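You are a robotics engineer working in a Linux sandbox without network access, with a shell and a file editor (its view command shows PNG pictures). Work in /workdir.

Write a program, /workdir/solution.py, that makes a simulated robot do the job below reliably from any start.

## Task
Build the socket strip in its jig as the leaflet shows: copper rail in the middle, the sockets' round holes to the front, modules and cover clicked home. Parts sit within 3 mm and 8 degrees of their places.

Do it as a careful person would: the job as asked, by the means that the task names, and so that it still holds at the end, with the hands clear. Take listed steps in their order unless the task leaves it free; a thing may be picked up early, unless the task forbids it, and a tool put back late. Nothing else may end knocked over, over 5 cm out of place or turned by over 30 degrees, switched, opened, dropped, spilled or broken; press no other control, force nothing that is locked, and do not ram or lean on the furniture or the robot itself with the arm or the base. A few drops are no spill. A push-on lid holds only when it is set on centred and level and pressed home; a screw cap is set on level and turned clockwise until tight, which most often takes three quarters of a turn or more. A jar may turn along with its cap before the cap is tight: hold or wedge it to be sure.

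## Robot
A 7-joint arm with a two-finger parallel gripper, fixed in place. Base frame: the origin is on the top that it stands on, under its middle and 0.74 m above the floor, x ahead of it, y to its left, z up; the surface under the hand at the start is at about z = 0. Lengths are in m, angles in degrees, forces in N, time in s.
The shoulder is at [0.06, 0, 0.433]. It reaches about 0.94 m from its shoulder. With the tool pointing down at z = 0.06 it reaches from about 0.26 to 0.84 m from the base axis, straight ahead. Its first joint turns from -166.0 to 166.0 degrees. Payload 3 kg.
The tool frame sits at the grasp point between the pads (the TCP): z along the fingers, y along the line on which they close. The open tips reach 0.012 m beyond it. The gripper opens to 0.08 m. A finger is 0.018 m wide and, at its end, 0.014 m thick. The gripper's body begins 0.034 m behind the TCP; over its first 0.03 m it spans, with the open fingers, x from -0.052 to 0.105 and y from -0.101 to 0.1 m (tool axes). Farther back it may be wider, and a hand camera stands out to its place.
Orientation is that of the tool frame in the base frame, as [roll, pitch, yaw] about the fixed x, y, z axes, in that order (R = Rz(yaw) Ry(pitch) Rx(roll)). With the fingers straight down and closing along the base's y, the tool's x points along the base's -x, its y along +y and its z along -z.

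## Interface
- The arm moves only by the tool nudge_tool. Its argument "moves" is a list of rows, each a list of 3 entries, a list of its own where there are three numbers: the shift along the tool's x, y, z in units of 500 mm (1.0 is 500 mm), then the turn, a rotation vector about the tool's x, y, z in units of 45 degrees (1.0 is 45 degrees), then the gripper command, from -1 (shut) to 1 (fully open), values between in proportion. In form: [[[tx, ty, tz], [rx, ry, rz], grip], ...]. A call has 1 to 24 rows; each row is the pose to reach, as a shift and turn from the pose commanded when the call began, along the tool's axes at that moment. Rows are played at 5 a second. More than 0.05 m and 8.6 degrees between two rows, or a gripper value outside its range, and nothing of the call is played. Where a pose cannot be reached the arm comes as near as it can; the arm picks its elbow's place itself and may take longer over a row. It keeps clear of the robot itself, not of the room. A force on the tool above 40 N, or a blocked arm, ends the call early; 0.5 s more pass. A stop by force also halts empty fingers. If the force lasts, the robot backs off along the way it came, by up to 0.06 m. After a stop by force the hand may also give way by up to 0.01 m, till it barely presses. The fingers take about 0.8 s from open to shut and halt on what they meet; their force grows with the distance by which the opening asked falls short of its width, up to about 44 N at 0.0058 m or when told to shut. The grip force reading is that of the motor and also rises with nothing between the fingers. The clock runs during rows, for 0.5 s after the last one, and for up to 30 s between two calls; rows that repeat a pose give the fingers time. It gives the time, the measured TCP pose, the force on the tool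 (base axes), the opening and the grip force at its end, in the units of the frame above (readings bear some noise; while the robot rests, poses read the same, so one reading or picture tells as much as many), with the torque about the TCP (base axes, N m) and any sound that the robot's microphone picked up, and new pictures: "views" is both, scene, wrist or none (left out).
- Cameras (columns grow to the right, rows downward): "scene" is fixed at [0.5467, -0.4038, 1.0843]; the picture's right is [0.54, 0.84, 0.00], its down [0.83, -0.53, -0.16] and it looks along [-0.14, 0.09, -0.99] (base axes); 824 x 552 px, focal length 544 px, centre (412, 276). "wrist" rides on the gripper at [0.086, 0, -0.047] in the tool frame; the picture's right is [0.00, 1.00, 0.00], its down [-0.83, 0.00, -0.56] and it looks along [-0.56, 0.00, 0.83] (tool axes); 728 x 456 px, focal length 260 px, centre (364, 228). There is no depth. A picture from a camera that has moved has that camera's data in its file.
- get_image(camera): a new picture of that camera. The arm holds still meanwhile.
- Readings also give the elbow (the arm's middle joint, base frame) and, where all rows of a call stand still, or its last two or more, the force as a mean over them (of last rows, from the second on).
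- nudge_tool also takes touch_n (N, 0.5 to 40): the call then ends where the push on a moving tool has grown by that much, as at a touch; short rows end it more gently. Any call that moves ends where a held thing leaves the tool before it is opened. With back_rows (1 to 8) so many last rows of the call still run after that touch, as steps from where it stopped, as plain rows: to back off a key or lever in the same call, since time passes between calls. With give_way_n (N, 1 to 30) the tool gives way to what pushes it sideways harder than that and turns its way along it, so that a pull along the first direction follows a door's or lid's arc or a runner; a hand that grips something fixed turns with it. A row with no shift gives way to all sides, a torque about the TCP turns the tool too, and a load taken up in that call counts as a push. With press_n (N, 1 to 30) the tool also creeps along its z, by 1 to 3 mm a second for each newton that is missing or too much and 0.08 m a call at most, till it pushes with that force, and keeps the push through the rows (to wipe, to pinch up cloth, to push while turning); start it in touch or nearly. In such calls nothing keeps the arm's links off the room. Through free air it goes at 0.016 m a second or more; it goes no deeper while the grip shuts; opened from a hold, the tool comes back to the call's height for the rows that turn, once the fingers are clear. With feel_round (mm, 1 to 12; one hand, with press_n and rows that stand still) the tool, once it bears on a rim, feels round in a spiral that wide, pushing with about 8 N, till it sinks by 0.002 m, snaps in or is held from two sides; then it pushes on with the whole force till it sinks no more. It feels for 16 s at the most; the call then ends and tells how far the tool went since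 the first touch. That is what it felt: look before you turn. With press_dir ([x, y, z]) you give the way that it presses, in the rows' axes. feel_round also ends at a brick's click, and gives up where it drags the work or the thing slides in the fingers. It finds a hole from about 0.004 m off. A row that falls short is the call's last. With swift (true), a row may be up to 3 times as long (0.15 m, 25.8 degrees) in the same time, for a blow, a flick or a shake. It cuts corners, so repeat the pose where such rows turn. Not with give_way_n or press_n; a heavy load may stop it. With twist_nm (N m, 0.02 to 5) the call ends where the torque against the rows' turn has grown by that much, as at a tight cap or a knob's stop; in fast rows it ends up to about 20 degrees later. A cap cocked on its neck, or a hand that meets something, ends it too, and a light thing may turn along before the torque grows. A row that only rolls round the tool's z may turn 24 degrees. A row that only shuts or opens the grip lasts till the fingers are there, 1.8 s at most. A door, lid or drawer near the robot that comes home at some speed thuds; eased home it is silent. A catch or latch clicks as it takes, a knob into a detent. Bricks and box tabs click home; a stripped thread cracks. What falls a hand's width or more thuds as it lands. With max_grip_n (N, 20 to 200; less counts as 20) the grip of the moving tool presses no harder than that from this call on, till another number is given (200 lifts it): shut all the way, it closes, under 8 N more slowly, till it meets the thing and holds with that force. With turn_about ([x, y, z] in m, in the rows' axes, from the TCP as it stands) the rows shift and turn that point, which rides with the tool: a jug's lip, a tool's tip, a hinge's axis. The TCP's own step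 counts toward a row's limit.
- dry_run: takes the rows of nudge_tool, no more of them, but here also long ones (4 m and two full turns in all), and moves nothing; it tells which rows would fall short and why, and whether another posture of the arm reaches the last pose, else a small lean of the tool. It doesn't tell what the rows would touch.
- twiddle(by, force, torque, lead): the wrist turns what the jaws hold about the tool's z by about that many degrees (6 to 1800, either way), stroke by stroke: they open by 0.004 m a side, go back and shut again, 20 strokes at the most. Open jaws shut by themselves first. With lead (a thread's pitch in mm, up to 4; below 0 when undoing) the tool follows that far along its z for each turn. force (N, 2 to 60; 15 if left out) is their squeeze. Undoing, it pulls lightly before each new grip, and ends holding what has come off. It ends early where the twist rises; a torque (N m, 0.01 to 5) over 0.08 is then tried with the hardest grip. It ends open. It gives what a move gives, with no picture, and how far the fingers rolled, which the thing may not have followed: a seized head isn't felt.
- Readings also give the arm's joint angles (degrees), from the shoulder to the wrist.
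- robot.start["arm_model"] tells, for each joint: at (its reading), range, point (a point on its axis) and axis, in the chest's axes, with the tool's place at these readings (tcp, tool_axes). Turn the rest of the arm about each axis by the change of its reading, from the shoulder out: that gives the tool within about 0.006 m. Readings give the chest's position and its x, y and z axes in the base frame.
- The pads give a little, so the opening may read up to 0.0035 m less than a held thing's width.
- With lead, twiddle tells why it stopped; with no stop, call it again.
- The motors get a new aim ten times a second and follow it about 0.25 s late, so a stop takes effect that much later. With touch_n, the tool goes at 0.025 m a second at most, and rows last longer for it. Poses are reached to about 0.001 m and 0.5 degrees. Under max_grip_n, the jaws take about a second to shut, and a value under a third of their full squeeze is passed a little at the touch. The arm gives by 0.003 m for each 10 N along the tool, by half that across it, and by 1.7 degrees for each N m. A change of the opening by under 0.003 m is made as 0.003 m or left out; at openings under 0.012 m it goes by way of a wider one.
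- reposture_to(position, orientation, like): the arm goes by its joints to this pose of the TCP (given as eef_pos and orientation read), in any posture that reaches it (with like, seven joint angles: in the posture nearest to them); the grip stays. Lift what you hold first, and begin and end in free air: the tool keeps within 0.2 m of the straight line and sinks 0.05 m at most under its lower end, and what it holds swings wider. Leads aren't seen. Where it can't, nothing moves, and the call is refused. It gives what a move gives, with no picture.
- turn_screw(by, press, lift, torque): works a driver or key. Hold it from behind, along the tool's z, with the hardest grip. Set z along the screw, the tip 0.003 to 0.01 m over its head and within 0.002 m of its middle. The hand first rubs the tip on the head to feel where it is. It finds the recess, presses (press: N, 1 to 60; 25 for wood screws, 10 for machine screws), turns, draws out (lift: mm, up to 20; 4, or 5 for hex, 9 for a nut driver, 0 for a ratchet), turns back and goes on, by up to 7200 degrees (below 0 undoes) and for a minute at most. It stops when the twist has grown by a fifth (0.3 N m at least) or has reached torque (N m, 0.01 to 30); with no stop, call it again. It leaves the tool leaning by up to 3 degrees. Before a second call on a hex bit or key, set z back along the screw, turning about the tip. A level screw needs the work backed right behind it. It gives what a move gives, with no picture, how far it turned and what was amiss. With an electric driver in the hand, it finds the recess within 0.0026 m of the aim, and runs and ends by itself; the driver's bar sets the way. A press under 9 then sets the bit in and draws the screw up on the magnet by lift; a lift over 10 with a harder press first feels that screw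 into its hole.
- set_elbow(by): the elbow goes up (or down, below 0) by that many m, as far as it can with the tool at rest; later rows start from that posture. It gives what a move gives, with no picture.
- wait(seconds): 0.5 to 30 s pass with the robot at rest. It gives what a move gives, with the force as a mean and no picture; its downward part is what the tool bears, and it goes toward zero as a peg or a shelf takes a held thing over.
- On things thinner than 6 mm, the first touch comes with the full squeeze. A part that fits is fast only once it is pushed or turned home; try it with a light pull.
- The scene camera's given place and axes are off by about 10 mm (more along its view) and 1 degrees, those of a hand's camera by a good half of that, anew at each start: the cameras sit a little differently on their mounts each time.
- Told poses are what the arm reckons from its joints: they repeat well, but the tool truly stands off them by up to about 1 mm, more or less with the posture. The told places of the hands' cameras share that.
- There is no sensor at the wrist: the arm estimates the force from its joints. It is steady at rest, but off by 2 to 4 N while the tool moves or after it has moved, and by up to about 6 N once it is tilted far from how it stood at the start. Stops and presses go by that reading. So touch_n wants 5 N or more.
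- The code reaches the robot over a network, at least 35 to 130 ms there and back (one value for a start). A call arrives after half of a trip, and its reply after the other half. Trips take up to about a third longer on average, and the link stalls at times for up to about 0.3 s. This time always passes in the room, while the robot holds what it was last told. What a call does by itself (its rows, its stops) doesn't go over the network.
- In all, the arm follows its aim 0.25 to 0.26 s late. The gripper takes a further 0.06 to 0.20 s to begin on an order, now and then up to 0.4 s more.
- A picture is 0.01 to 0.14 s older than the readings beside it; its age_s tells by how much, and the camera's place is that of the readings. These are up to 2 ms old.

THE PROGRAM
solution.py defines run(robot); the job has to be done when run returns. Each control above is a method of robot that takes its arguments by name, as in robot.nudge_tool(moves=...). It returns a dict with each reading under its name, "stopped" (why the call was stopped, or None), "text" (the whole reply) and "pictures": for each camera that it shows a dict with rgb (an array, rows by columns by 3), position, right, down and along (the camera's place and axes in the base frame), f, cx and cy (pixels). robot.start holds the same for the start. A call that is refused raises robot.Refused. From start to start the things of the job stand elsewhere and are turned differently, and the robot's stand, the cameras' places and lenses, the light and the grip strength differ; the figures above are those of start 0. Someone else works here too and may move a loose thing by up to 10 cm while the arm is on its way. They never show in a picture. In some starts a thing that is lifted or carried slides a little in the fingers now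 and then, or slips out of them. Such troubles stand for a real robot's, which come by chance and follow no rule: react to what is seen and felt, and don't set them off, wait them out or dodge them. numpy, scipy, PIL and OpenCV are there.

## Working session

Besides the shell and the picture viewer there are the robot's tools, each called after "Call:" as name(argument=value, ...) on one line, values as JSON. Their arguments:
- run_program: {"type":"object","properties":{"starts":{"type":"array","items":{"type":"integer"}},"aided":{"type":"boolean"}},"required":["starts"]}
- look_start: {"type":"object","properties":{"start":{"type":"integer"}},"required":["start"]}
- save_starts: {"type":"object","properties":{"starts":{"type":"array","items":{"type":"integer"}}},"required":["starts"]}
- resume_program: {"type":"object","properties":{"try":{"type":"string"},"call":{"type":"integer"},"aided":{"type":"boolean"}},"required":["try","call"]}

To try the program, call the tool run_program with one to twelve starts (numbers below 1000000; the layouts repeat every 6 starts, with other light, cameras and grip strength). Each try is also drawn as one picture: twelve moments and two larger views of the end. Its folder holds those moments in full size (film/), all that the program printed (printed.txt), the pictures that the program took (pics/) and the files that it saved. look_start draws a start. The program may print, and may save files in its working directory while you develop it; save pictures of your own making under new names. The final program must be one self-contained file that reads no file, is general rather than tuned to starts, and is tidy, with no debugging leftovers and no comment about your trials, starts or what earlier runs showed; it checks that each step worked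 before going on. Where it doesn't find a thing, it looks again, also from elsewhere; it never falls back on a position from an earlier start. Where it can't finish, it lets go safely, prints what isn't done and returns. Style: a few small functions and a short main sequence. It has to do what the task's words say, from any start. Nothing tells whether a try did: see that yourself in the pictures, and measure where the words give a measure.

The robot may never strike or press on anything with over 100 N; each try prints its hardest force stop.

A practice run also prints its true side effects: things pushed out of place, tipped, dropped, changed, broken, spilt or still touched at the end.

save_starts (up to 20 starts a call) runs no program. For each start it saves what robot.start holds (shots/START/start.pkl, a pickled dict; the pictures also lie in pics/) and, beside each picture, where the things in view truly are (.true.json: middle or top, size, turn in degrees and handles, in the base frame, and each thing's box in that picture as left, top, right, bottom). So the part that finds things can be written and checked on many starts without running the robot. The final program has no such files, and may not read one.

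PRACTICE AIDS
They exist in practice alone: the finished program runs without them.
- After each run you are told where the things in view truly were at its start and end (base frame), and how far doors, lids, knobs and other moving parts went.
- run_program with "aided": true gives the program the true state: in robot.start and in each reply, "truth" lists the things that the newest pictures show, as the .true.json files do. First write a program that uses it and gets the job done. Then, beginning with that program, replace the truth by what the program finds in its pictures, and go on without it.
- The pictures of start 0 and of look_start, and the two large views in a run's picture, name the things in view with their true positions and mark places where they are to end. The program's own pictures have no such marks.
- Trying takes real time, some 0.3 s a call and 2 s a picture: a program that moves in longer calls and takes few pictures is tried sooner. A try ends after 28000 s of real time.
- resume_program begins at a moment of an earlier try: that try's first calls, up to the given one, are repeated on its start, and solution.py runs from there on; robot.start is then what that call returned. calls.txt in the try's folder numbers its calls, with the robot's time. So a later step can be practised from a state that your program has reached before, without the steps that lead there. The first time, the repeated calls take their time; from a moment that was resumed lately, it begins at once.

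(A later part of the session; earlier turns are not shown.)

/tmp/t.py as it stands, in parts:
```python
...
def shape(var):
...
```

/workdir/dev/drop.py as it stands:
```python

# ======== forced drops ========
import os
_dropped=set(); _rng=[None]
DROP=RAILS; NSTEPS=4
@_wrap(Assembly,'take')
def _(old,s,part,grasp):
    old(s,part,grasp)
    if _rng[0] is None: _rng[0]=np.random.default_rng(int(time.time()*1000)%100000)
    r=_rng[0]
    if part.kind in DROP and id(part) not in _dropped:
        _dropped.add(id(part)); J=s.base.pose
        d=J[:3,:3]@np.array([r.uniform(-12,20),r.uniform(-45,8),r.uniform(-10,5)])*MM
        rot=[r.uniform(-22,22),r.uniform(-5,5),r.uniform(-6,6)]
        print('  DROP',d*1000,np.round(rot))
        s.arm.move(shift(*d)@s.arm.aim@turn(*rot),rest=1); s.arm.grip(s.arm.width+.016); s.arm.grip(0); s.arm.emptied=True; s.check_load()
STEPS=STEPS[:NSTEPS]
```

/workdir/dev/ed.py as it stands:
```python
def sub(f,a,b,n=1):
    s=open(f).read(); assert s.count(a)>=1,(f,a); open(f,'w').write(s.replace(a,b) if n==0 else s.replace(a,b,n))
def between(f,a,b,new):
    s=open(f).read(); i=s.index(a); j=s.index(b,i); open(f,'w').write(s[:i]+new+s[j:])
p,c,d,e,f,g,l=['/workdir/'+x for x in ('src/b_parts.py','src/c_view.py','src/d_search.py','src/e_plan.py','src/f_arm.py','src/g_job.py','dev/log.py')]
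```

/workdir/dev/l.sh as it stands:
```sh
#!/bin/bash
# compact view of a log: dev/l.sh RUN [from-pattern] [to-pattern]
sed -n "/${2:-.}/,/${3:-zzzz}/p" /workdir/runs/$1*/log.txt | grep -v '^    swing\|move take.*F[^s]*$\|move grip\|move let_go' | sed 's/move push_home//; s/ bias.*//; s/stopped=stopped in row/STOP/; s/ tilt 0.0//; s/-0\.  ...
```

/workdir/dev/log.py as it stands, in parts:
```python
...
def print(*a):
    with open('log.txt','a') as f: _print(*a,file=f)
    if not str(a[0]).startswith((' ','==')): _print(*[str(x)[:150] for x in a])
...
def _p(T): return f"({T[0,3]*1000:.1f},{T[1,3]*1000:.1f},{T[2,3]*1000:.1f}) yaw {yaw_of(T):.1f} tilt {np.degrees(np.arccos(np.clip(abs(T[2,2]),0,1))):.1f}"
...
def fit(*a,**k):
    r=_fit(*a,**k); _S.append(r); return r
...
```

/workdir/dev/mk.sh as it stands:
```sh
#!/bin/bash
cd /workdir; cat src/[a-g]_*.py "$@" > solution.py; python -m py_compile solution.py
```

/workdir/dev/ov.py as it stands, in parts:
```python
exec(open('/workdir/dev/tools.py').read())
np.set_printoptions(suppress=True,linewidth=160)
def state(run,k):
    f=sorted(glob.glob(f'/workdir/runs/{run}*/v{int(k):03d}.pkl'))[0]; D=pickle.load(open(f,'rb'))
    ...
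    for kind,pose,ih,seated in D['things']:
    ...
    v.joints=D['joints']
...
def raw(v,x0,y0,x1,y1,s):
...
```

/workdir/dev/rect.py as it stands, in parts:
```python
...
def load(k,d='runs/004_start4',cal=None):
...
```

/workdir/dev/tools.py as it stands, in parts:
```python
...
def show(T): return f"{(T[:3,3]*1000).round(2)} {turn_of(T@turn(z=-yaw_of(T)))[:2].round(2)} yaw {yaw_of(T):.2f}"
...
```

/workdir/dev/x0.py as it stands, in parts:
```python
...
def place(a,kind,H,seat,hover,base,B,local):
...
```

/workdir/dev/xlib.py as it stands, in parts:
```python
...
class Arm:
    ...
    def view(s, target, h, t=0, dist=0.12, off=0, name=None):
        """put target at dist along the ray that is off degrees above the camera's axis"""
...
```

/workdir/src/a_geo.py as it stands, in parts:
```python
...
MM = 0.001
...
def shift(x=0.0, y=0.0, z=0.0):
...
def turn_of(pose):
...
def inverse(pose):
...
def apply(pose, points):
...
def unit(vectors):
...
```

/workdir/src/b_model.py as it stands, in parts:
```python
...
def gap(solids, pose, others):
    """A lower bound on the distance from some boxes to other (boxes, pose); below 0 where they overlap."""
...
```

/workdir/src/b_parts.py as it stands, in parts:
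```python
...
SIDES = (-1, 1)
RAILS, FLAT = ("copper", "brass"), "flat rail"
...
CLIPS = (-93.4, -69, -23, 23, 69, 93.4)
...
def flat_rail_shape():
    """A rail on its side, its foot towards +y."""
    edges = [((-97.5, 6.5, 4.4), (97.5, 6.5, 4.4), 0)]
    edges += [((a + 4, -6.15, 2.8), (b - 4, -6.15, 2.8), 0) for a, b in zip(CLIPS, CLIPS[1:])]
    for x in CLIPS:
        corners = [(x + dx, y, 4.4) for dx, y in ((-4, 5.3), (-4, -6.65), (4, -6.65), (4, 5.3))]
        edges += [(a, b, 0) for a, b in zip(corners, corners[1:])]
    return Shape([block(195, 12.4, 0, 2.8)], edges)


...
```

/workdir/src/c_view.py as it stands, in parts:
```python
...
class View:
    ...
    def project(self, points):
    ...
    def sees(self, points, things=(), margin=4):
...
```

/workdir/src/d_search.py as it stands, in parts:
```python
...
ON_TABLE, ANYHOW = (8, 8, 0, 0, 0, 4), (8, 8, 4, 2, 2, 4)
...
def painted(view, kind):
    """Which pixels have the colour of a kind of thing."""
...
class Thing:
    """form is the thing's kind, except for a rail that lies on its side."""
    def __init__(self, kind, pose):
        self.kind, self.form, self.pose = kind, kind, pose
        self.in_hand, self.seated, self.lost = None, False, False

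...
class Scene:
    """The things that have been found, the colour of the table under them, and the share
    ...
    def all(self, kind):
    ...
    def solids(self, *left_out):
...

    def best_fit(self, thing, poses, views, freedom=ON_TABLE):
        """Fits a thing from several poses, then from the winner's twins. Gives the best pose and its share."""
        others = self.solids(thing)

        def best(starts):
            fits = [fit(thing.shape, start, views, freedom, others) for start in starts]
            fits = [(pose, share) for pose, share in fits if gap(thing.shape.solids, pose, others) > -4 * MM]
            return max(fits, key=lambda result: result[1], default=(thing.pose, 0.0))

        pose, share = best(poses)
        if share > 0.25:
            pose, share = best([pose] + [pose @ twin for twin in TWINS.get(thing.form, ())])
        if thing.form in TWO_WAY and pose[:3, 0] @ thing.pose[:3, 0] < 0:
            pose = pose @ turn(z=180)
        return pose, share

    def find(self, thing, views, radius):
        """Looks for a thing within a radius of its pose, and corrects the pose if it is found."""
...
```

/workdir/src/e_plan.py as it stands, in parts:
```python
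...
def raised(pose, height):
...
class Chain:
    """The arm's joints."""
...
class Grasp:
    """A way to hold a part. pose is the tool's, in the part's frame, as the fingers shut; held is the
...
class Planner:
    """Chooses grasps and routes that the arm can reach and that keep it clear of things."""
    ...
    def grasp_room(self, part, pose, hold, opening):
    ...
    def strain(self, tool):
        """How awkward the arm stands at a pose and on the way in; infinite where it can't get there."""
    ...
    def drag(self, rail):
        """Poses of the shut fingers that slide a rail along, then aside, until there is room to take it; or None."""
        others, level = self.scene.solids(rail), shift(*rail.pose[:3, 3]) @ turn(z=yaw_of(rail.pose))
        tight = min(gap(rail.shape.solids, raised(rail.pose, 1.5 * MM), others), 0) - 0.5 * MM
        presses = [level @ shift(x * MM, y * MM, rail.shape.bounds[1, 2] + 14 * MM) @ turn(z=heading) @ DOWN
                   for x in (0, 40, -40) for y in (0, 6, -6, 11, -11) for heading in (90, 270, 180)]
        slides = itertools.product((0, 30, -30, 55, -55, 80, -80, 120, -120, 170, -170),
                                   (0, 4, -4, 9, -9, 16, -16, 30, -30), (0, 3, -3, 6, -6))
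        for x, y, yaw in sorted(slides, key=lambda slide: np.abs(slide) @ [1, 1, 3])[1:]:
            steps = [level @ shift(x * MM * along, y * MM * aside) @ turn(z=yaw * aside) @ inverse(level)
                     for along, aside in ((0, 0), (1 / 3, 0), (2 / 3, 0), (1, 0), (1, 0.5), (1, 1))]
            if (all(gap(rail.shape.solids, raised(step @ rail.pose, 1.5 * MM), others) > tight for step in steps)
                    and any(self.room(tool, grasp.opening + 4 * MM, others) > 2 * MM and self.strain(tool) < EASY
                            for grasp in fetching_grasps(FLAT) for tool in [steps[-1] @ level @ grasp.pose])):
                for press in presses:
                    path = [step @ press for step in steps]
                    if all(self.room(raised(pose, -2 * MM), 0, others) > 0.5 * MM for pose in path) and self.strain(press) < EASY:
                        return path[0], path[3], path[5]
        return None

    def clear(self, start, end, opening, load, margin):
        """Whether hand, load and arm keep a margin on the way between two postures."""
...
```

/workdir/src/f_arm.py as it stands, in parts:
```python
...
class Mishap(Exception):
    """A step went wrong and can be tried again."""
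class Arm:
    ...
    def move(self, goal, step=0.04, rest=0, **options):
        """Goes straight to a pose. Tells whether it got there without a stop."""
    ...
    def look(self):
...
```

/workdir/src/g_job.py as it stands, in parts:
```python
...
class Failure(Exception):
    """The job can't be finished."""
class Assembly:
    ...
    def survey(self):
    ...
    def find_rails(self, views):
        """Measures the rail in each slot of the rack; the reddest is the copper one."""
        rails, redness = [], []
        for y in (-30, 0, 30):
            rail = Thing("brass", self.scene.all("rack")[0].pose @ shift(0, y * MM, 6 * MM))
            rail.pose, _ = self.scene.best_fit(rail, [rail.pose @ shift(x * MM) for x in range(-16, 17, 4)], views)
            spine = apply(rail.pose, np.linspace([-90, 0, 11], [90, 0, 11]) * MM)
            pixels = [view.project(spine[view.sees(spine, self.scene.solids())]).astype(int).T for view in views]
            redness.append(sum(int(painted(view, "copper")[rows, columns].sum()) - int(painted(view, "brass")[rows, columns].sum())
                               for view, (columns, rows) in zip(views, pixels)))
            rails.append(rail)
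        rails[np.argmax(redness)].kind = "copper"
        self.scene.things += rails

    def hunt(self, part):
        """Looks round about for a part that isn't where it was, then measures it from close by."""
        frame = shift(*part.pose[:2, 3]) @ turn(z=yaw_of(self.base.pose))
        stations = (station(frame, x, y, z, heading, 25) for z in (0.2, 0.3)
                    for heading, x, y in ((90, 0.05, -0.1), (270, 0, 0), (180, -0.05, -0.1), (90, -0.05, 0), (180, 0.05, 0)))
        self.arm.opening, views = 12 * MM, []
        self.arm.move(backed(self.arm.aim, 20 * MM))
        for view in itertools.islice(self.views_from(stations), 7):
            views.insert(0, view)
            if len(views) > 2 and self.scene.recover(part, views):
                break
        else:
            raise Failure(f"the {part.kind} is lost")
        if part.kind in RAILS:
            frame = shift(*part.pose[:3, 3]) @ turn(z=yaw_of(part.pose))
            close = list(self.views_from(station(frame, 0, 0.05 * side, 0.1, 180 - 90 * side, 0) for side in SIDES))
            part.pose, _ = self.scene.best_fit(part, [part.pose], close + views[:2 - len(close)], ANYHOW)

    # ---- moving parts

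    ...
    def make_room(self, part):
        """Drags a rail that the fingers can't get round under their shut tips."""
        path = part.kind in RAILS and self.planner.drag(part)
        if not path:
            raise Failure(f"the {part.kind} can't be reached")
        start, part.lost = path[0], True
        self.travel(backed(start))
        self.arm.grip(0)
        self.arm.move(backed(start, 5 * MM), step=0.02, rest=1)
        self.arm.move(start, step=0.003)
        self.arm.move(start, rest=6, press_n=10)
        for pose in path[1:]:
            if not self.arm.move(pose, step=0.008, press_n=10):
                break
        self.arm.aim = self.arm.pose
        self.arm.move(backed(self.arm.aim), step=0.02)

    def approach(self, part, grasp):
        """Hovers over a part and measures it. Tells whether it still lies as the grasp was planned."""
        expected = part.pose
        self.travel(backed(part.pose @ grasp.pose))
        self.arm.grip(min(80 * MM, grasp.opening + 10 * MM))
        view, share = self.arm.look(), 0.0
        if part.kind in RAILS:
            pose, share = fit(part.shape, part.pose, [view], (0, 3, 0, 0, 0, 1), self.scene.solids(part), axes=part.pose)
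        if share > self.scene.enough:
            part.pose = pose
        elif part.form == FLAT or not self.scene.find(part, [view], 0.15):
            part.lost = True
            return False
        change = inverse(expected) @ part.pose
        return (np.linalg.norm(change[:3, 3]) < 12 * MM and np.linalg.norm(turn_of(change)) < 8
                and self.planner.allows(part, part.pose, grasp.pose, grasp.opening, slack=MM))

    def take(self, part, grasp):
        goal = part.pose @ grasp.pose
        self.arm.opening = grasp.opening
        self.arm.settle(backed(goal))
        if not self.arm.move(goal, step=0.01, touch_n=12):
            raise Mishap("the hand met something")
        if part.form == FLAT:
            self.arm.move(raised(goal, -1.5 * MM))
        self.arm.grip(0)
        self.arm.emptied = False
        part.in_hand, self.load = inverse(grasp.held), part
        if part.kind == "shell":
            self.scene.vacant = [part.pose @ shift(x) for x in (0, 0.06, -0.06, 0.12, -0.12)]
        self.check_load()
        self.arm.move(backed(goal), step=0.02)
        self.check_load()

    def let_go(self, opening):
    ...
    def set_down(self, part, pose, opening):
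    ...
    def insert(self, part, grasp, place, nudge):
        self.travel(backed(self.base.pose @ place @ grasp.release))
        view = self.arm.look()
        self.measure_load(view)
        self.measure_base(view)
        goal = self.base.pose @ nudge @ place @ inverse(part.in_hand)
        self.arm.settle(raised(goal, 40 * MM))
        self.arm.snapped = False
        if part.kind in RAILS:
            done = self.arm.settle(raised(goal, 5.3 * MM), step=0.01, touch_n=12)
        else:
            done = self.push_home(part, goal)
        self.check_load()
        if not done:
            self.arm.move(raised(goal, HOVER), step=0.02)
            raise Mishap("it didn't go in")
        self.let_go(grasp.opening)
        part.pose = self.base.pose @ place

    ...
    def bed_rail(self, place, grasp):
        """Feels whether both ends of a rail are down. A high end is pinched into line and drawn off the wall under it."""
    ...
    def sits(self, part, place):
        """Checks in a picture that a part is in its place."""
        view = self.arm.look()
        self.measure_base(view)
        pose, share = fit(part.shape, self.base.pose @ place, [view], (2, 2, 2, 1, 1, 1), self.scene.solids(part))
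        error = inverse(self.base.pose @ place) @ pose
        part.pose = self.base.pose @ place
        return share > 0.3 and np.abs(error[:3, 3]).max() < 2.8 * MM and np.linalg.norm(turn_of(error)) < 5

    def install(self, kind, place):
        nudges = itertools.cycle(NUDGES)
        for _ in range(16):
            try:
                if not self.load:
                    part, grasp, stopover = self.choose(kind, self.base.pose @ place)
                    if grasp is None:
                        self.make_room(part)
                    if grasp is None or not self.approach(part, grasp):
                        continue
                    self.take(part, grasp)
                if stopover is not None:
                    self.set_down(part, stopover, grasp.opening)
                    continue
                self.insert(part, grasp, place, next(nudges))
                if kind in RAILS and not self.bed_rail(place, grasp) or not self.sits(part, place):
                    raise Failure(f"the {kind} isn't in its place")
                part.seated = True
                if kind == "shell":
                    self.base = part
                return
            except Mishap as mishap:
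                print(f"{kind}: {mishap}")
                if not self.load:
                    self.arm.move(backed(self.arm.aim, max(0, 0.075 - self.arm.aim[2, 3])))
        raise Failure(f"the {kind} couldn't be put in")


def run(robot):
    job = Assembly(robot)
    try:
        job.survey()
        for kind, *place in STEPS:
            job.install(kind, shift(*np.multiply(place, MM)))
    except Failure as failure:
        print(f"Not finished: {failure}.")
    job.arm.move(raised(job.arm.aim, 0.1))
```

```bash
cd /workdir; cat > /tmp/e.py <<'EOF'
exec(open('/workdir/dev/ed.py').read())
between(p,'    edges = [((-97.5, 6.5, 4.4)','    for x in CLIPS:\n        corners = [(x + dx, y, 4.4)','''    edges = [((-97.5, 6.5, z), (97.5, 6.5, z), 0) for z in (0, 4.4)]
    edges += [((a + 4, y, z), (b - 4, y, z), 0) for a, b in zip(CLIPS, CLIPS[1:]) for y, z in ((-6.15, 2.8), (5.3, 4.4))]
''')
sub(d,"self.in_hand, self.seated, self.lost = None, False, False","self.in_hand = self.origin = None\n        self.seated = self.lost = self.hunted = False")
between(d,'    def best_fit(','        pose, share = best(poses)','''    def shine(self, rail, pose, metal, views):
        """The share of a rail's length that shows a metal's colour where no other thing accounts for it."""
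        spine = apply(pose, np.linspace([-0.09, 0, 0], [0.09, 0, 0]) + [0, 0, 0.85 * rail.shape.bounds[1, 2]])
        others = [(solids + np.outer(SIDES, [0, 2.5, 1]) * MM, frame) for solids, frame in self.solids(rail)]
        pixels = [view.project(spine[view.sees(spine, others)]).astype(int).T for view in views]
        coloured = sum(painted(view, metal)[rows, columns].sum() for view, (columns, rows) in zip(views, pixels))
        return coloured / max(1, sum(view.sees(spine).sum() for view in views))

    def plausible(self, thing, pose, views):
        """Whether a thing can lie at a pose; a lost rail mustn't be taken for one of the others."""
        if gap(thing.shape.solids, pose, self.solids(thing)) < -4 * MM:
            return False
        return not (thing.lost and thing.kind in RAILS) or self.shine(thing, pose, thing.kind, views) > 0.25

    def best_fit(self, thing, poses, views, freedom=ON_TABLE):
        """Fits a thing from several poses, then from the winner's twins. Gives the best pose and its share."""
        def best(starts):
            fits = [fit(thing.shape, start, views, freedom, self.solids(thing)) for start in starts]
            fits.sort(key=lambda result: -result[1])
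            return next((result for result in fits if self.plausible(thing, result[0], views)), (thing.pose, 0.0))

''')
between(g,'        rails, redness = [], []','    def hunt(','''        rails = [Thing("brass", self.scene.all("rack")[0].pose @ shift(0, y * MM, 6 * MM)) for y in (-30, 0, 30)]
        for rail in rails:
            rail.pose, share = self.scene.best_fit(rail, [rail.pose @ shift(x * MM) for x in range(-16, 17, 4)], views)
            rail.lost = share < 0.6 * self.scene.enough
        redness = [np.subtract(*(self.scene.shine(rail, rail.pose, metal, views) for metal in RAILS)) for rail in rails]
        rails[np.argmax(redness)].kind = "copper"
        self.scene.things += rails

''')
sub(g,'''            part.pose, _ = self.scene.best_fit(part, [part.pose], close + views[:2 - len(close)], ANYHOW)
''','''            part.pose, _ = self.scene.best_fit(part, [part.pose], close + views[:2 - len(close)], ANYHOW)
        part.hunted = True
''')
between(g,'        view, share = self.arm.look(), 0.0','        change = inverse(expected)','''        view = self.arm.look()
        if part.kind in RAILS:
            pose, share = fit(part.shape, part.pose, [view], (0, 3, 0, 0, 0, 1), self.scene.solids(part), axes=part.pose)
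            if seen := share > 0.8 * self.scene.enough:
                part.pose = pose
        else:
            seen = self.scene.find(part, [view], 0.15)
        part.lost, part.hunted = not (seen or part.hunted), False
        if part.lost:
            return False
''')
sub(g,'''        if not self.arm.move(goal, step=0.01, touch_n=12):
            raise Mishap("the hand met something")
''','''        if not self.arm.move(goal, step=0.01, touch_n=12):
            grasp.cost += 15
            raise Mishap("the hand met something")
''')
sub(g,'''        self.arm.emptied = False
        part.in_hand, self.load = inverse(grasp.held), part
''','''        if self.arm.width > grasp.width + 8 * MM:
            self.let_go(grasp.opening)
            part.lost = True
            raise Mishap("it is too wide between the fingers")
        self.arm.emptied = False
        part.in_hand, part.origin, self.load = inverse(grasp.held), part.pose, part
''')
sub(g,'self.arm.move(start, rest=6, press_n=10)','self.arm.move(start, rest=6, press_n=7)')
sub(g,'step=0.008, press_n=10','step=0.008, press_n=7')
sub(e,'''        """Poses of the shut fingers that slide a rail along, then aside, until there is room to take it; or None."""
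''','''        """Poses of the shut fingers that slide a rail along, then aside, until there is room to take it; or None.
        No stroke leads away from the arm's base, as the fingers would dig in."""
''')
sub(e,'''        for x, y, yaw in sorted(slides, key=lambda slide: np.abs(slide) @ [1, 1, 3])[1:]:
''','''        outward = unit(level[:2, 3] - self.chain.points[0, :2]) @ level[:2, :2]
        slides = [slide for slide in slides if (np.sign(slide[:2]) * outward).max() < 0.55]
        for x, y, yaw in sorted(slides, key=lambda slide: np.abs(slide) @ [1, 1, 3])[1:]:
''')
sub(g,'''                if kind in RAILS and not self.bed_rail(place, grasp) or not self.sits(part, place):
                    raise Failure(f"the {kind} isn't in its place")
''','''                if kind in RAILS and not self.bed_rail(place, grasp) or not self.sits(part, place):
                    part.lost = True
                    raise Mishap("it isn't in its place")
''')
sub(g,'''        """Checks in a picture that a part is in its place."""
''','''        """Checks in a picture that a part is in its place; where the picture doesn't tell, its snap does."""
''')
sub(g,'''        return share > 0.3 and np.abs(error[:3, 3]).max() < 2.8 * MM and np.linalg.norm(turn_of(error)) < 5
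''','''        if share < 0.7 * self.scene.enough:
            return self.arm.snapped
        return np.abs(error[:3, 3]).max() < (2.8 + self.arm.snapped) * MM and np.linalg.norm(turn_of(error)) < 5
''')
s=open(g).read(); i=s.index('\n\ndef run(robot):')
open(g,'w').write(s[:i]+'''
    def stand_down(self):
        """Puts a held part back where it came from, or else down where it is, and lifts the hand clear."""
        with contextlib.suppress(Mishap, self.robot.Refused):
            if self.load:
                self.set_down(self.load, self.load.origin, self.arm.width + 10 * MM)
        if self.load:
            self.arm.move(raised(self.arm.aim, -self.arm.aim[2, 3]), touch_n=8)
            self.let_go(self.arm.width + 10 * MM)
        self.arm.move(raised(self.arm.aim, 0.1))


def run(robot):
    job, steps = Assembly(robot), list(STEPS)
    try:
        job.survey()
        while steps:
            kind, *place = steps[0]
            job.install(kind, shift(*np.multiply(place, MM)))
            del steps[0]
    except (Failure, robot.Refused) as failure:
        print(f"Stopped, as {failure}. Not put in: {', '.join(step[0] for step in steps)}.")
    job.stand_down()
''')
open(l,'a').write('''_shine=Scene.shine
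def _sh(s,r,P,m,v):
    x=_shine(s,r,P,m,v); print('  shine',m,r.form,round(x,2),_p(P)); return x
Scene.shine=_sh
''')
EOF
python /tmp/e.py; dev/mk.sh dev/log.py dev/drop.py
grep -h -A3 "  plan" runs/021*/log.txt | grep -c plan
python - <<'EOF'
import glob,re,collections
D=collections.defaultdict(list)
for f in glob.glob('/workdir/runs/0[12][19]*/log.txt'):
    L=open(f).read().split('\n'); way=None
    for i,l in enumerate(L):
        if l.startswith('  plan'): way=(l.split()[1],re.search(r'\((\d+, -?\d+, -?\d+, -?\d+)\)',l)); 
        if 'move take' in l and 'move grip' in L[i+1] and way and way[1]:
            m=re.search(r' w([\d.]+) g([\d.]+)',L[i+1])
            if float(m[2])>20: D[way[0],way[1][1]].append(float(m[1]))
for k in sorted(D): print(k,min(D[k]),max(D[k]),len(D[k]))
EOF
```

```text
186
('boot', '0, 45, 0, 0') 14.0 14.7 3
('boot', '180, 0, 0, 0') 13.6 14.5 8
('brass', '180, 0, -5, -28') 3.2 3.4 4
('brass', '180, 0, 0, -28') 3.1 3.4 21
('breaker', '180, 0, 0, 0') 27.3 27.5 8
('breaker', '270, 0, 0, 0') 19.2 19.2 1
('breaker', '90, 0, 0, 0') 19.1 19.4 4
('charger', '180, 0, 0, 0') 37.1 37.4 8
('charger', '270, 0, 0, 0') 22.0 22.4 5
('copper', '180, 0, -10, -28') 3.1 3.2 2
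('copper', '180, 0, -14, -28') 3.2 3.5 3
('copper', '180, 0, -18, -28') 3.4 3.4 3
('copper', '180, 0, 0, -28') 3.1 3.3 7
('cover', '180, 0, 0, 0') 57.6 57.9 8
('shell', '180, 0, 0, 0') 57.6 57.8 16
('socket', '0, 0, 20, 0') 49.0 49.0 1
('socket', '180, 0, 0, 0') 45.1 45.4 34
('socket', '180, 15, 0, 0') 45.3 45.4 2
('socket', '180, 25, 0, 0') 45.1 45.3 2
('socket', '180, 45, 0, 10') 45.3 45.3 3
('socket', '180, 8, 0, 0') 45.1 45.4 4
('socket', '90, 15, 0, 0') 43.5 43.8 6
('socket', '90, 25, 0, 0') 43.6 43.7 4
('socket', '90, 25, 0, 10') 43.6 43.8 3
('socket', '90, 35, 0, 0') 43.7 43.8 5
('socket', '90, 45, 0, 10') 44.0 44.0 1
('socket', '90, 55, 0, 0') 43.7 43.9 3
('socket', '90, 55, 0, 10') 43.7 43.7 1
('surge', '0, 0, 0, 0') 37.1 37.4 3
('surge', '0, 25, 0, 4') 37.1 37.4 3
('surge', '180, 0, 0, 0') 37.1 37.3 5
('switch', '0, 0, 0, 0') 29.0 29.5 3
('switch', '0, 25, 0, 0') 29.4 29.7 3
('switch', '180, 0, 0, 0') 29.1 29.3 5
```

```bash
cd /workdir; cat > /tmp/t.py <<'EOF'
exec(open('/workdir/dev/ov.py').read())
for run in sorted(glob.glob('/workdir/runs/021_*')):
    run=os.path.basename(run); vs=[]; 
    for k in range(1,20):
        v,sc=state(run,k)
        if sc.all('copper'): break
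        vs.append(v)
    mount=v.mount
    for u in vs: u.mount=mount
    rails=[t for t in sc.things if t.kind in RAILS]; sc.things=[t for t in sc.things if t not in rails]
    print(run,len(vs),[(t.kind,[round(float(sc.shine(t,t.pose,m,vs)),2) for m in RAILS]) for t in rails], open(f'/workdir/runs/{run}/log.txt').read().split('  rails')[1][:20])
EOF
python /tmp/t.py
```

```text
021_start21 11 [('brass', [0.0, 0.72]), ('brass', [0.0, 0.71]), ('copper', [0.84, 0.0])]  [0.54, 0.55, 0.52] 
021_start22 11 [('brass', [0.0, 0.92]), ('brass', [0.0, 0.84]), ('copper', [0.93, 0.0])]  [0.63, 0.62, 0.61] 
021_start23 11 [('brass', [0.0, 0.67]), ('brass', [0.0, 0.68]), ('copper', [0.69, 0.0])]  [0.61, 0.59, 0.59] 
021_start24 11 [('brass', [0.0, 0.66]), ('brass', [0.0, 0.68]), ('copper', [0.74, 0.0])]  [0.52, 0.5, 0.5] [(
021_start25 11 [('brass', [0.0, 0.75]), ('brass', [0.0, 0.77]), ('copper', [0.84, 0.0])]  [0.54, 0.54, 0.53] 
021_start26 11 [('brass', [0.0, 0.69]), ('brass', [0.0, 0.7]), ('copper', [0.82, 0.0])]  [0.55, 0.54, 0.52] 
021_start27 11 [('brass', [0.0, 0.88]), ('brass', [0.0, 0.86]), ('copper', [0.9, 0.0])]  [0.61, 0.6, 0.57] [
021_start28 11 [('brass', [0.0, 0.89]), ('brass', [0.0, 0.8]), ('copper', [0.91, 0.0])]  [0.68, 0.66, 0.63] 
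021_start29 11 [('brass', [0.0, 0.88]), ('brass', [0.0, 0.81]), ('copper', [0.85, 0.0])]  [0.65, 0.63, 0.61] Traceback (most recent call last):
  File "/tmp/t.py", line 11, in <module>
    print(run,len(vs),[(t.kind,[round(float(sc.shine(t,t.pose,m,vs)),2) for m in RAILS]) for t in rails], open(f'/workdir/runs/{run}/log.txt').read().split('  rails')[1][:20])
                                                                                                          ~~~~~~~~~~~~~~~~~~~~~~~~~~~~~~~~~~~~~~~~~~~~~~~~~~~~~~~~~~~~^^^
IndexError: list index out of range
```

Call:
run_program(starts=[0,2,3,4,5,7], aided=true)

```text
start 0: the program ran to its end; ended at 584 s after 339 calls; force stops 0; side effects: none; picture: runs/034_start0/film.png
truly, at the start (base frame, m): bottom shell middle [0.293, -0.337, 0.007], turned -3.0 degrees; brass rail middle [0.452, -0.079, 0.013], turned 0.0 degrees; copper rail middle [0.45, -0.05, 0.013], turned 0.0 degrees; brass rail middle [0.44, -0.109, 0.013], turned 0.0 degrees; cord boot middle [0.761, -0.023, 0.014], turned 35.0 degrees; socket module middle [0.2, -0.252, 0.018], turned 13.0 degrees; socket module middle [0.05, -0.295, 0.018], turned -15.0 degrees; socket module middle [0.117, -0.185, 0.018], turned 15.0 degrees; switch module middle [0.701, -0.204, 0.019], turned 0.0 degrees; breaker module middle [0.801, -0.166, 0.02], turned -24.0 degrees; charger module middle [0.561, -0.002, 0.018], turned 4.0 degrees; surge module middle [0.731, -0.147, 0.018], turned -11.0 degrees; strip cover middle [0.696, -0.313, 0.016], turned 6.0 degrees
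truly, at the end (base frame, m): bottom shell middle [0.459, -0.2, 0.015], turned 0.0 degrees; brass rail middle [0.484, -0.185, 0.019], turned 0.0 degrees; copper rail middle [0.484, -0.199, 0.019], turned -180.0 degrees; brass rail middle [0.484, -0.214, 0.019], turned 0.0 degrees; cord boot middle [0.761, -0.023, 0.014], turned 35.0 degrees; socket module middle [0.195, -0.251, 0.018], turned 10.0 degrees; socket module middle [0.05, -0.295, 0.018], turned -15.0 degrees; socket module middle [0.117, -0.185, 0.018], turned 15.0 degrees; switch module middle [0.701, -0.203, 0.019], turned -1.0 degrees; breaker module middle [0.801, -0.166, 0.02], turned -24.0 degrees; charger module middle [0.561, -0.002, 0.018], turned 4.0 degrees; surge module middle [0.731, -0.147, 0.018], turned -11.0 degrees; strip cover middle [0.696, -0.313, 0.016], turned 6.0 degrees; leaflet middle [0.543, 0.142, 0.133], turned 1.0 degrees
copper: the fingers are empty
brass: the fingers are empty
brass: the fingers are empty

start 2: the program ran to its end; ended at 490 s after 282 calls; force stops 0; side effects: none; picture: runs/034_start2/film.png
truly, at the start (base frame, m): bottom shell middle [0.176, -0.364, 0.007], turned 2.0 degrees; brass rail middle [0.4, -0.13, 0.013], turned 0.0 degrees; copper rail middle [0.4, -0.1, 0.013], turned 0.0 degrees; brass rail middle [0.4, -0.16, 0.013], turned 0.0 degrees; cord boot middle [0.754, -0.121, 0.014], turned -6.0 degrees; socket module middle [0.13, -0.247, 0.018], turned -6.0 degrees; socket module middle [0.04, -0.205, 0.018], turned 8.0 degrees; socket module middle [0.256, -0.1, 0.018], turned 31.0 degrees; socket module middle [0.145, -0.152, 0.018], turned -6.0 degrees; switch module middle [0.684, -0.141, 0.019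], turned 24.0 degrees; breaker module middle [0.759, -0.294, 0.02], turned 18.0 degrees; charger module middle [0.543, -0.143, 0.018], turned -8.0 degrees; surge module middle [0.658, -0.206, 0.018], turned -10.0 degrees; strip cover middle [0.609, -0.356, 0.016], turned 0.0 degrees; leaflet middle [0.421, 0.053, 0.133], turned 1.0 degrees
truly, at the end (base frame, m): bottom shell middle [0.409, -0.25, 0.015], turned 0.0 degrees; brass rail middle [0.434, -0.234, 0.019], turned 0.0 degrees; copper rail middle [0.434, -0.249, 0.019], turned 0.0 degrees; brass rail middle [0.434, -0.265, 0.019], turned 180.0 degrees; cord boot middle [0.754, -0.121, 0.014], turned -6.0 degrees; socket module middle [0.13, -0.247, 0.018], turned -6.0 degrees; socket module middle [0.04, -0.205, 0.018], turned 8.0 degrees; socket module middle [0.256, -0.1, 0.018], turned 31.0 degrees; socket module middle [0.145, -0.152, 0.018], turned -6.0 degrees; switch module middle [0.684, -0.141, 0.019], turned 24.0 degrees; breaker module middle [0.759, -0.294, 0.02], turned 18.0 degrees; charger module middle [0.543, -0.143, 0.018], turned -8.0 degrees; surge module middle [0.658, -0.206, 0.018], turned -10.0 degrees; strip cover middle [0.609, -0.356, 0.016], turned 0.0 degrees; leaflet middle [0.421, 0.053, 0.133], turned 1.0 degrees
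copper: the fingers are empty
brass: the fingers are empty
brass: the fingers are empty

start 3: the program ran to its end; ended at 130 s after 65 calls; force stops 0; side effects: none; picture: runs/034_start3/film.png
truly, at the start (base frame, m): bottom shell middle [0.299, -0.324, 0.007], turned 3.0 degrees; brass rail middle [0.45, -0.08, 0.013], turned 0.0 degrees; copper rail middle [0.45, -0.05, 0.013], turned 0.0 degrees; brass rail middle [0.45, -0.11, 0.013], turned 0.0 degrees; cord boot middle [0.753, -0.107, 0.014], turned -20.0 degrees; socket module middle [0.176, -0.239, 0.018], turned -9.0 degrees; socket module middle [0.057, -0.269, 0.018], turned 16.0 degrees; socket module middle [0.25, -0.034, 0.018], turned 13.0 degrees; socket module middle [0.185, -0.089, 0.018], turned 4.0 degrees; switch module middle [0.736, -0.212, 0.019], turned -3.0 degrees; breaker module middle [0.788, -0.229, 0.02], turned -24.0 degrees; charger module middle [0.585, -0.096, 0.018], turned 35.0 degrees; surge module middle [0.659, -0.109, 0.018], turned 14.0 degrees; strip cover middle [0.704, -0.315, 0.016], turned 4.0 degrees
truly, at the end (base frame, m): bottom shell middle [0.459, -0.2, 0.015], turned 0.0 degrees; brass rail middle [0.45, -0.08, 0.013], turned 0.0 degrees; copper rail middle [0.451, -0.047, 0.014], turned 0.0 degrees; brass rail middle [0.45, -0.11, 0.013], turned 0.0 degrees; cord boot middle [0.753, -0.107, 0.014], turned -20.0 degrees; socket module middle [0.176, -0.239, 0.018], turned -9.0 degrees; socket module middle [0.057, -0.269, 0.018], turned 16.0 degrees; socket module middle [0.25, -0.034, 0.018], turned 13.0 degrees; socket module middle [0.185, -0.089, 0.018], turned 4.0 degrees; switch module middle [0.736, -0.212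, 0.019], turned -3.0 degrees; breaker module middle [0.788, -0.229, 0.02], turned -24.0 degrees; charger module middle [0.585, -0.096, 0.018], turned 35.0 degrees; surge module middle [0.659, -0.109, 0.018], turned 14.0 degrees; strip cover middle [0.704, -0.315, 0.016], turned 4.0 degrees; leaflet middle [0.514, 0.086, 0.133], turned 1.0 degrees
copper: the fingers are empty
Stopped, as the copper can't be reached. Not put in: copper, brass, brass.

start 4: the program ran to its end; ended at 446 s after 257 calls; force stops 0; side effects: none; picture: runs/034_start4/film.png
truly, at the start (base frame, m): bottom shell middle [0.27, -0.303, 0.007], turned -7.0 degrees; brass rail middle [0.45, -0.08, 0.013], turned 0.0 degrees; copper rail middle [0.45, -0.05, 0.013], turned 0.0 degrees; brass rail middle [0.45, -0.11, 0.013], turned 0.0 degrees; cord boot middle [0.792, -0.145, 0.014], turned -26.0 degrees; socket module middle [0.188, -0.172, 0.018], turned -6.0 degrees; socket module middle [0.062, -0.205, 0.018], turned 24.0 degrees; socket module middle [0.263, -0.073, 0.018], turned 0.0 degrees; socket module middle [0.192, -0.013, 0.018], turned 29.0 degrees; switch module middle [0.718, -0.191, 0.019], turned 8.0 degrees; breaker module middle [0.719, -0.135, 0.02], turned 15.0 degrees; charger module middle [0.659, -0.081, 0.018], turned -24.0 degrees; surge module middle [0.726, -0.069, 0.018], turned -30.0 degrees; strip cover middle [0.706, -0.313, 0.016], turned 8.0 degrees; leaflet middle [0.494, 0.119, 0.133], turned -16.0 degrees
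truly, at the end (base frame, m): bottom shell middle [0.459, -0.2, 0.015], turned 0.0 degrees; brass rail middle [0.485, -0.185, 0.019], turned 0.0 degrees; copper rail middle [0.484, -0.199, 0.019], turned 0.0 degrees; brass rail middle [0.485, -0.215, 0.019], turned 0.0 degrees; cord boot middle [0.792, -0.145, 0.014], turned -26.0 degrees; socket module middle [0.188, -0.172, 0.018], turned -6.0 degrees; socket module middle [0.062, -0.205, 0.018], turned 24.0 degrees; socket module middle [0.263, -0.073, 0.018], turned 0.0 degrees; socket module middle [0.192, -0.013, 0.018], turned 29.0 degrees; switch module middle [0.718, -0.191, 0.019], turned 8.0 degrees; breaker module middle [0.719, -0.135, 0.02], turned 15.0 degrees; charger module middle [0.659, -0.081, 0.018], turned -24.0 degrees; surge module middle [0.726, -0.069, 0.018], turned -30.0 degrees; strip cover middle [0.706, -0.313, 0.016], turned 8.0 degrees; leaflet middle [0.494, 0.119, 0.133], turned -16.0 degrees
copper: the fingers are empty
brass: the fingers are empty
brass: the fingers are empty

start 5: the program ran to its end; ended at 397 s after 233 calls; force stops 0; side effects: none; picture: runs/034_start5/film.png
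truly, at the start (base frame, m): bottom shell middle [0.247, -0.371, 0.007], turned 8.0 degrees; brass rail middle [0.4, -0.13, 0.013], turned 0.0 degrees; copper rail middle [0.4, -0.1, 0.013], turned 0.0 degrees; brass rail middle [0.4, -0.16, 0.013], turned 0.0 degrees; cord boot middle [0.704, -0.178, 0.014], turned 43.0 degrees; socket module middle [0.147, -0.232, 0.018], turned 31.0 degrees; socket module middle [0.01, -0.209, 0.018], turned -38.0 degrees; socket module middle [0.225, -0.058, 0.018], turned 7.0 degrees; socket module middle [0.209, -0.126, 0.018], turned 2.0 degrees; switch module middle [0.654, -0.3, 0.019], turned 3.0 degrees; breaker module middle [0.701, -0.245, 0.02], turned 8.0 degrees; charger module middle [0.619, -0.114, 0.018], turned 13.0 degrees; surge module middle [0.623, -0.198, 0.018], turned -3.0 degrees; strip cover middle [0.633, -0.378, 0.016], turned 5.0 degrees
truly, at the end (base frame, m): bottom shell middle [0.409, -0.25, 0.015], turned 0.0 degrees; brass rail middle [0.434, -0.265, 0.019], turned 0.0 degrees; copper rail middle [0.434, -0.25, 0.019], turned 0.0 degrees; brass rail middle [0.434, -0.235, 0.019], turned 0.0 degrees; cord boot middle [0.704, -0.178, 0.014], turned 43.0 degrees; socket module middle [0.147, -0.232, 0.018], turned 31.0 degrees; socket module middle [0.01, -0.209, 0.018], turned -38.0 degrees; switch module middle [0.654, -0.3, 0.019], turned 3.0 degrees; breaker module middle [0.701, -0.245, 0.02], turned 8.0 degrees; charger module middle [0.619, -0.114, 0.018], turned 13.0 degrees; surge module middle [0.623, -0.198, 0.018], turned -3.0 degrees; strip cover middle [0.633, -0.378, 0.016], turned 5.0 degrees; leaflet middle [0.477, 0.042, 0.133], turned 1.0 degrees
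copper: the fingers are empty
brass: the fingers are empty
brass: the fingers are empty

start 7: the program ran to its end; ended at 600 s after 312 calls; force stops 0; side effects: none; picture: runs/034_start7/film.png
truly, at the start (base frame, m): bottom shell middle [0.3, -0.685, 0.007], turned 91.0 degrees; brass rail middle [0.08, -0.45, 0.013], turned 90.0 degrees; copper rail middle [0.05, -0.45, 0.013], turned 90.0 degrees; brass rail middle [0.11, -0.45, 0.013], turned 90.0 degrees; cord boot middle [0.133, -0.191, 0.014], turned 115.0 degrees; socket module middle [0.179, -0.705, 0.018], turned 91.0 degrees; socket module middle [0.201, -0.776, 0.018], turned 92.0 degrees; socket module middle [0.043, -0.643, 0.018], turned 67.0 degrees; socket module middle [0.112, -0.792, 0.018], turned 72.0 degrees; switch module middle [0.212, -0.14, 0.019], turned 114.0 degrees; breaker module middle [0.278, -0.236, 0.02], turned 60.0 degrees; charger module middle [-0.004, -0.37, 0.018], turned 107.0 degrees; surge module middle [0.03, -0.22, 0.018], turned 95.0 degrees; strip cover middle [0.343, -0.268, 0.016], turned 90.0 degrees; leaflet middle [-0.159, -0.505, 0.133], turned 87.0 degrees
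truly, at the end (base frame, m): bottom shell middle [0.2, -0.442, 0.015], turned 90.0 degrees; brass rail middle [0.185, -0.416, 0.019], turned 90.0 degrees; copper rail middle [0.199, -0.417, 0.019], turned 90.0 degrees; brass rail middle [0.215, -0.417, 0.019], turned -90.0 degrees; socket module middle [0.179, -0.705, 0.018], turned 91.0 degrees; socket module middle [0.201, -0.776, 0.018], turned 92.0 degrees; socket module middle [0.043, -0.643, 0.018], turned 67.0 degrees; socket module middle [0.112, -0.792, 0.018], turned 72.0 degrees; switch module middle [0.212, -0.14, 0.019], turned 114.0 degrees; breaker module middle [0.278, -0.236, 0.02], turned 60.0 degrees; charger module middle [-0.004, -0.37, 0.018], turned 107.0 degrees; strip cover middle [0.343, -0.268, 0.016], turned 90.0 degrees; leaflet middle [-0.159, -0.505, 0.133], turned 87.0 degrees
copper: the fingers are empty
brass: the fingers are empty
brass: the fingers are empty
brass: the fingers are empty
```

```bash
cd /workdir; W=170 dev/l.sh 034_start3 '== copper' | grep -v 'move\|shine\|TRUTH'; grep -c "" runs/034_start*/log.txt >/dev/null; for s in 0 2 4 5 7; do echo "-- $s"; grep "hunted\|  drag\|via\|^[a-z]*: \|^!" runs/034_start$s/log.txt | sed 's/ \[.*//' | cut -c1-140; done; cat dev/t_plan.py | head -20
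```

```text
== copper real 142s
 plan copper (449.8,-50.5,6.0) yaw -0.0 (180, 0, -18, -28) 2.5 0s
 look v15
 DROP [ 3.4 7.8 -4.2] [12. 2. 0.]
copper: the fingers are empty
 look v16
 look v17
 look v18
 recover flat rail [0.29, 0.51] (450.8,-47.9,11.0) yaw 0.1 tilt 4.0 8s
 look v19
 hunted flat rail (450.5,-47.7,10.6) yaw -180.0 tilt 5.5 0.56 [0.52, 0.52, 0.56]
 plan copper (450.5,-47.7,10.6) yaw -180.0 tilt 5.5 None 1.2 51s
 drag None 9s
Stopped, as the copper can't be reached. Not put in: copper, brass, brass.
-- 0
copper: the fingers are empty
  hunted flat rail (468.4,-67.5,12.2) yaw 179.2 tilt 2.0 0.63
  plan copper (468.4,-67.5,12.2) yaw 179.2 tilt 2.0 (180, 0, 0, -95) via (596.0,-248.3,8.0) yaw 180.0 tilt 0.0 1.2 46s
  hunted copper (597.0,-255.5,0.2) yaw 179.8 tilt 1.0 0.55
brass: the fingers are empty
  hunted flat rail (442.5,-78.5,12.6) yaw -3.9 tilt 1.4 0.52
brass: the fingers are empty
  hunted flat rail (454.7,-127.5,7.6) yaw -9.1 tilt 4.4 0.55
  plan brass (454.7,-127.5,7.6) yaw -9.1 tilt 4.4 (180, 0, 0, -35) via (249.8,-229.6,8.0) yaw 90.0 tilt 0.0 2.5 44s
  hunted flat rail (246.6,-236.4,2.8) yaw -90.1 tilt 3.2 0.41
  plan brass (442.5,-78.5,12.6) yaw -3.9 tilt 1.4 (180, 0, 0, 35) via (626.0,-151.3,8.0) yaw -0.0 tilt 0.0 2.5 45s
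  hunted brass (625.4,-143.6,-0.3) yaw -0.2 tilt 0.2 0.56
  plan brass (246.6,-236.4,2.8) yaw -90.1 tilt 3.2 (180, 0, 0, 80) via (581.0,-151.3,8.0) yaw -0.0 tilt 0.0 2.5 4s
  hunted flat rail (573.7,-142.6,0.6) yaw 178.6 tilt 1.7 0.6
  plan brass (573.7,-142.6,0.6) yaw 178.6 tilt 1.7 (180, 0, 0, -95) via (596.0,-248.3,8.0) yaw 180.0 tilt 0.0 1.2 34s
  hunted brass (596.1,-255.6,-0.0) yaw -179.7 tilt 0.7 0.58
-- 2
copper: the fingers are empty
  hunted copper (397.2,-136.4,12.3) yaw 1.3 tilt 0.2 0.62
brass: the fingers are empty
  hunted flat rail (387.9,-169.6,10.5) yaw -174.3 tilt 22.5 0.58
brass: the fingers are empty
  hunted brass (404.8,-120.7,12.0) yaw 3.4 tilt 0.3 0.65
  plan brass (387.9,-169.6,10.5) yaw -174.3 tilt 22.5 (0, 0, 0, 80) via (197.0,-249.1,8.0) yaw 90.0 tilt 0.0 1.2 1s
  hunted flat rail (194.1,-248.9,3.7) yaw -89.9 tilt 15.6 0.58
  drag
  hunted flat rail (192.5,-249.4,-0.4) yaw 90.1 tilt 7.8 0.55
  drag
  hunted flat rail (189.6,-250.0,0.6) yaw 89.8 tilt 1.3 0.6
  plan brass (189.6,-250.0,0.6) yaw 89.8 tilt 1.3 (180, 0, 0, -65) via (197.0,-264.1,8.0) yaw 90.0 tilt 0.0 2.5 38s
  hunted brass (189.9,-264.6,0.3) yaw 90.1 tilt 0.4 0.6
-- 4
copper: the fingers are empty
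  hunted copper (465.4,-64.3,11.5) yaw 2.9 tilt 0.1 0.58
brass: the fingers are empty
  hunted flat rail (455.2,-123.2,7.3) yaw -12.9 tilt 4.6 0.49
brass: the fingers are empty
  hunted brass (443.7,-93.3,11.4) yaw -3.7 tilt 0.3 0.59
  plan brass (455.2,-123.2,7.3) yaw -12.9 tilt 4.6 (180, 0, 0, -35) via (250.3,-229.1,8.0) yaw 90.0 tilt 0.0 2.5 1s
  hunted flat rail (245.9,-228.5,1.5) yaw -90.0 tilt 7.3 0.49
  drag
  hunted flat rail (242.1,-228.2,0.3) yaw 91.4 tilt 1.4 0.59
  plan brass (242.1,-228.2,0.3) yaw 91.4 tilt 1.4 (180, 0, 0, -35) via (250.3,-229.1,8.0) yaw 90.0 tilt 0.0 1.2 37s
  hunted brass (241.9,-228.4,0.0) yaw 89.8 tilt 0.4 0.55
-- 5
copper: the fingers are empty
  hunted flat rail (395.3,-147.6,12.4) yaw -1.7 tilt 0.6 0.65
  drag
  hunted flat rail (366.4,-147.4,12.1) yaw -1.8 tilt 0.8 0.67
  plan copper (366.4,-147.4,12.1) yaw -1.8 tilt 0.8 (180, 0, 0, -80) via (199.7,-265.9,8.0) yaw 89.8 tilt 0.0 2.5 47s
  hunted copper (191.5,-266.1,-0.2) yaw 89.8 tilt 0.2 0.57
brass: the fingers are empty
  hunted brass (402.9,-151.7,11.9) yaw 6.0 tilt 0.2 0.64
brass: the fingers are empty
  hunted brass (389.6,-161.2,11.7) yaw 5.7 tilt 0.1 0.65
-- 7
copper: the fingers are empty
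  hunted flat rail (70.2,-431.7,12.3) yaw 88.5 tilt 0.0 0.66
  plan copper (70.2,-431.7,12.3) yaw 88.5 tilt 0.0 (180, 0, 0, 95) via (249.6,-624.4,8.0) yaw -90.1 tilt 0.0 2.5 55s
  hunted flat rail (252.0,-626.0,2.2) yaw -90.1 tilt 18.2 0.59
  drag
  hunted copper (251.8,-625.9,-0.1) yaw -92.4 tilt 0.2 0.66
brass: the fingers are empty
  hunted brass (110.6,-456.6,5.7) yaw 89.8 tilt 0.1 0.68
brass: the fingers are empty
  hunted flat rail (136.3,-453.0,10.8) yaw 75.3 tilt 1.6 0.68
brass: the fingers are empty
  hunted brass (96.0,-459.4,11.5) yaw 90.4 tilt 0.1 0.68
  plan brass (136.3,-453.0,10.8) yaw 75.3 tilt 1.6 (180, 0, 0, -35) via (152.6,-624.2,8.0) yaw 89.9 tilt 0.0 2.5 0s
  hunted flat rail (137.8,-626.3,0.0) yaw -89.7 tilt 1.3 0.74
  plan brass (137.8,-626.3,0.0) yaw -89.7 tilt 1.3 (180, 0, 0, 35) via (249.6,-624.4,8.0) yaw -90.1 tilt 0.0 1.2 45s
  hunted brass (257.1,-624.0,-0.4) yaw -90.3 tilt 0.3 0.67
exec(open('/workdir/dev/data.py').read())
import time
_gi=Grasp.__init__
def _g(s,k,*w): _gi(s,k,*w); s.way=tuple(int(x) for x in w)
Grasp.__init__=_g
def scene_of(L):
    sc=Scene(); seen=[]
    for k,p in things(L):
        if any(k==k2 and np.linalg.norm(p[:3,3]-q[:3,3])<.015 for k2,q in seen): continue
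        seen.append((k,p))
    J=dict(seen)['jig']
    for k,p in seen:
        if k=='leaflet': p=p@shift(0,-.0975)@RESTS[k]
        if k=='rail': k='copper' if (inverse(J)@p)[1,3]>.14 else 'brass'
        sc.things.append(Thing(k,p))
    return sc,J
def desc(g): 
    return f'{g.way}'
if __name__=='__main__':
  for L in map(int,sys.argv[1:]):
```

```bash
cd /workdir; cat > /tmp/t.py <<'EOF'
exec(open('/workdir/dev/ov.py').read())
import time
v,sc=state('034_start3',19)
S=pickle.load(open('/workdir/runs/034_start3/start.pkl','rb')); ch=Chain(S); pl=Planner(ch,sc)
t=sc.all('copper')[0]; t.lost=False
for name,P in (('fit',t.pose),('true',shift(.451,-.047,.012))):
  t.pose=P
  for roll in (0,-10,-15,-20,-25):
    row=[]
    for off in (-95,-65,-35,35,65,95):
        G=Grasp(FLAT,180 if P[0,0]>0 else 0,0,roll,off)
        row.append((round(pl.grasp_room(t,P,G.pose,G.opening)*1000,1),round(pl.strain(P@G.pose),1)))
    print(name,roll,row)
print([(x.kind,show(x.pose)) for x in sc.all('leaflet')])
v2=state('034_start3',18)[0]
cv2.imwrite('/tmp/a.png',np.hstack([raw(v,0,0,728,456,1),raw(v2,0,0,728,456,1)]))
EOF
python /tmp/t.py | sed 's/np.float64//g'
```

```text
fit 0 [((-23.9), (4.4)), ((-23.3), (1.4)), ((-22.8), (2.1)), ((-21.6), (1.2)), ((-21.1), (1.2)), ((-20.6), (1.2))]
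fit -10 [((-6.5), (31.4)), ((-6.0), (10.2)), ((-5.5), (7.4)), ((-4.3), (3.8)), ((-4.5), (3.9)), ((-3.2), (3.9))]
fit -15 [((-0.4), (16.8)), ((-6.4), (9.1)), ((-0.4), (9.1)), ((-0.5), (6.0)), ((-6.5), (5.0)), ((-0.6), (5.2))]
fit -20 [((-2.4), (16.7)), ((-8.4), (11.8)), ((-2.4), (11.2)), ((-2.5), (7.8)), ((-8.5), (6.8)), ((-2.6), (6.9))]
fit -25 [((-4.3), (12.9)), ((-10.3), (12.2)), ((-4.4), (13.2)), ((-4.4), (8.4)), ((-10.5), (8.2)), ((-3.9), (7.9))]
true 0 [((-30.3), (4.1)), ((-30.3), (0.0)), ((-29.9), (0.0)), ((-28.5), (0.0)), ((-27.9), (0.0)), ((-27.3), (0.0))]
true -10 [((-14.3), (11.6)), ((-13.7), (6.7)), ((-13.2), (6.8)), ((-11.8), (2.8)), ((-11.2), (2.9)), ((-10.6), (2.9))]
true -15 [((-5.4), (26.3)), ((-4.8), (13.0)), ((-4.2), (6.4)), ((-2.8), (4.1)), ((-3.8), (4.2)), ((-1.7), (4.2))]
true -20 [((0.2), (14.2)), ((-5.8), (11.9)), ((0.2), (9.1)), ((0.2), (5.2)), ((-5.8), (6.5)), ((0.2), (5.5))]
true -25 [((-1.8), (13.8)), ((-7.8), (13.0)), ((-1.8), (11.5)), ((-1.8), (9.3)), ((-7.8), (7.2)), ((-1.8), (6.6))]
[('leaflet', '[515.89 -10.9    5.3 ] [59.98  1.38] yaw 1.32')]
```

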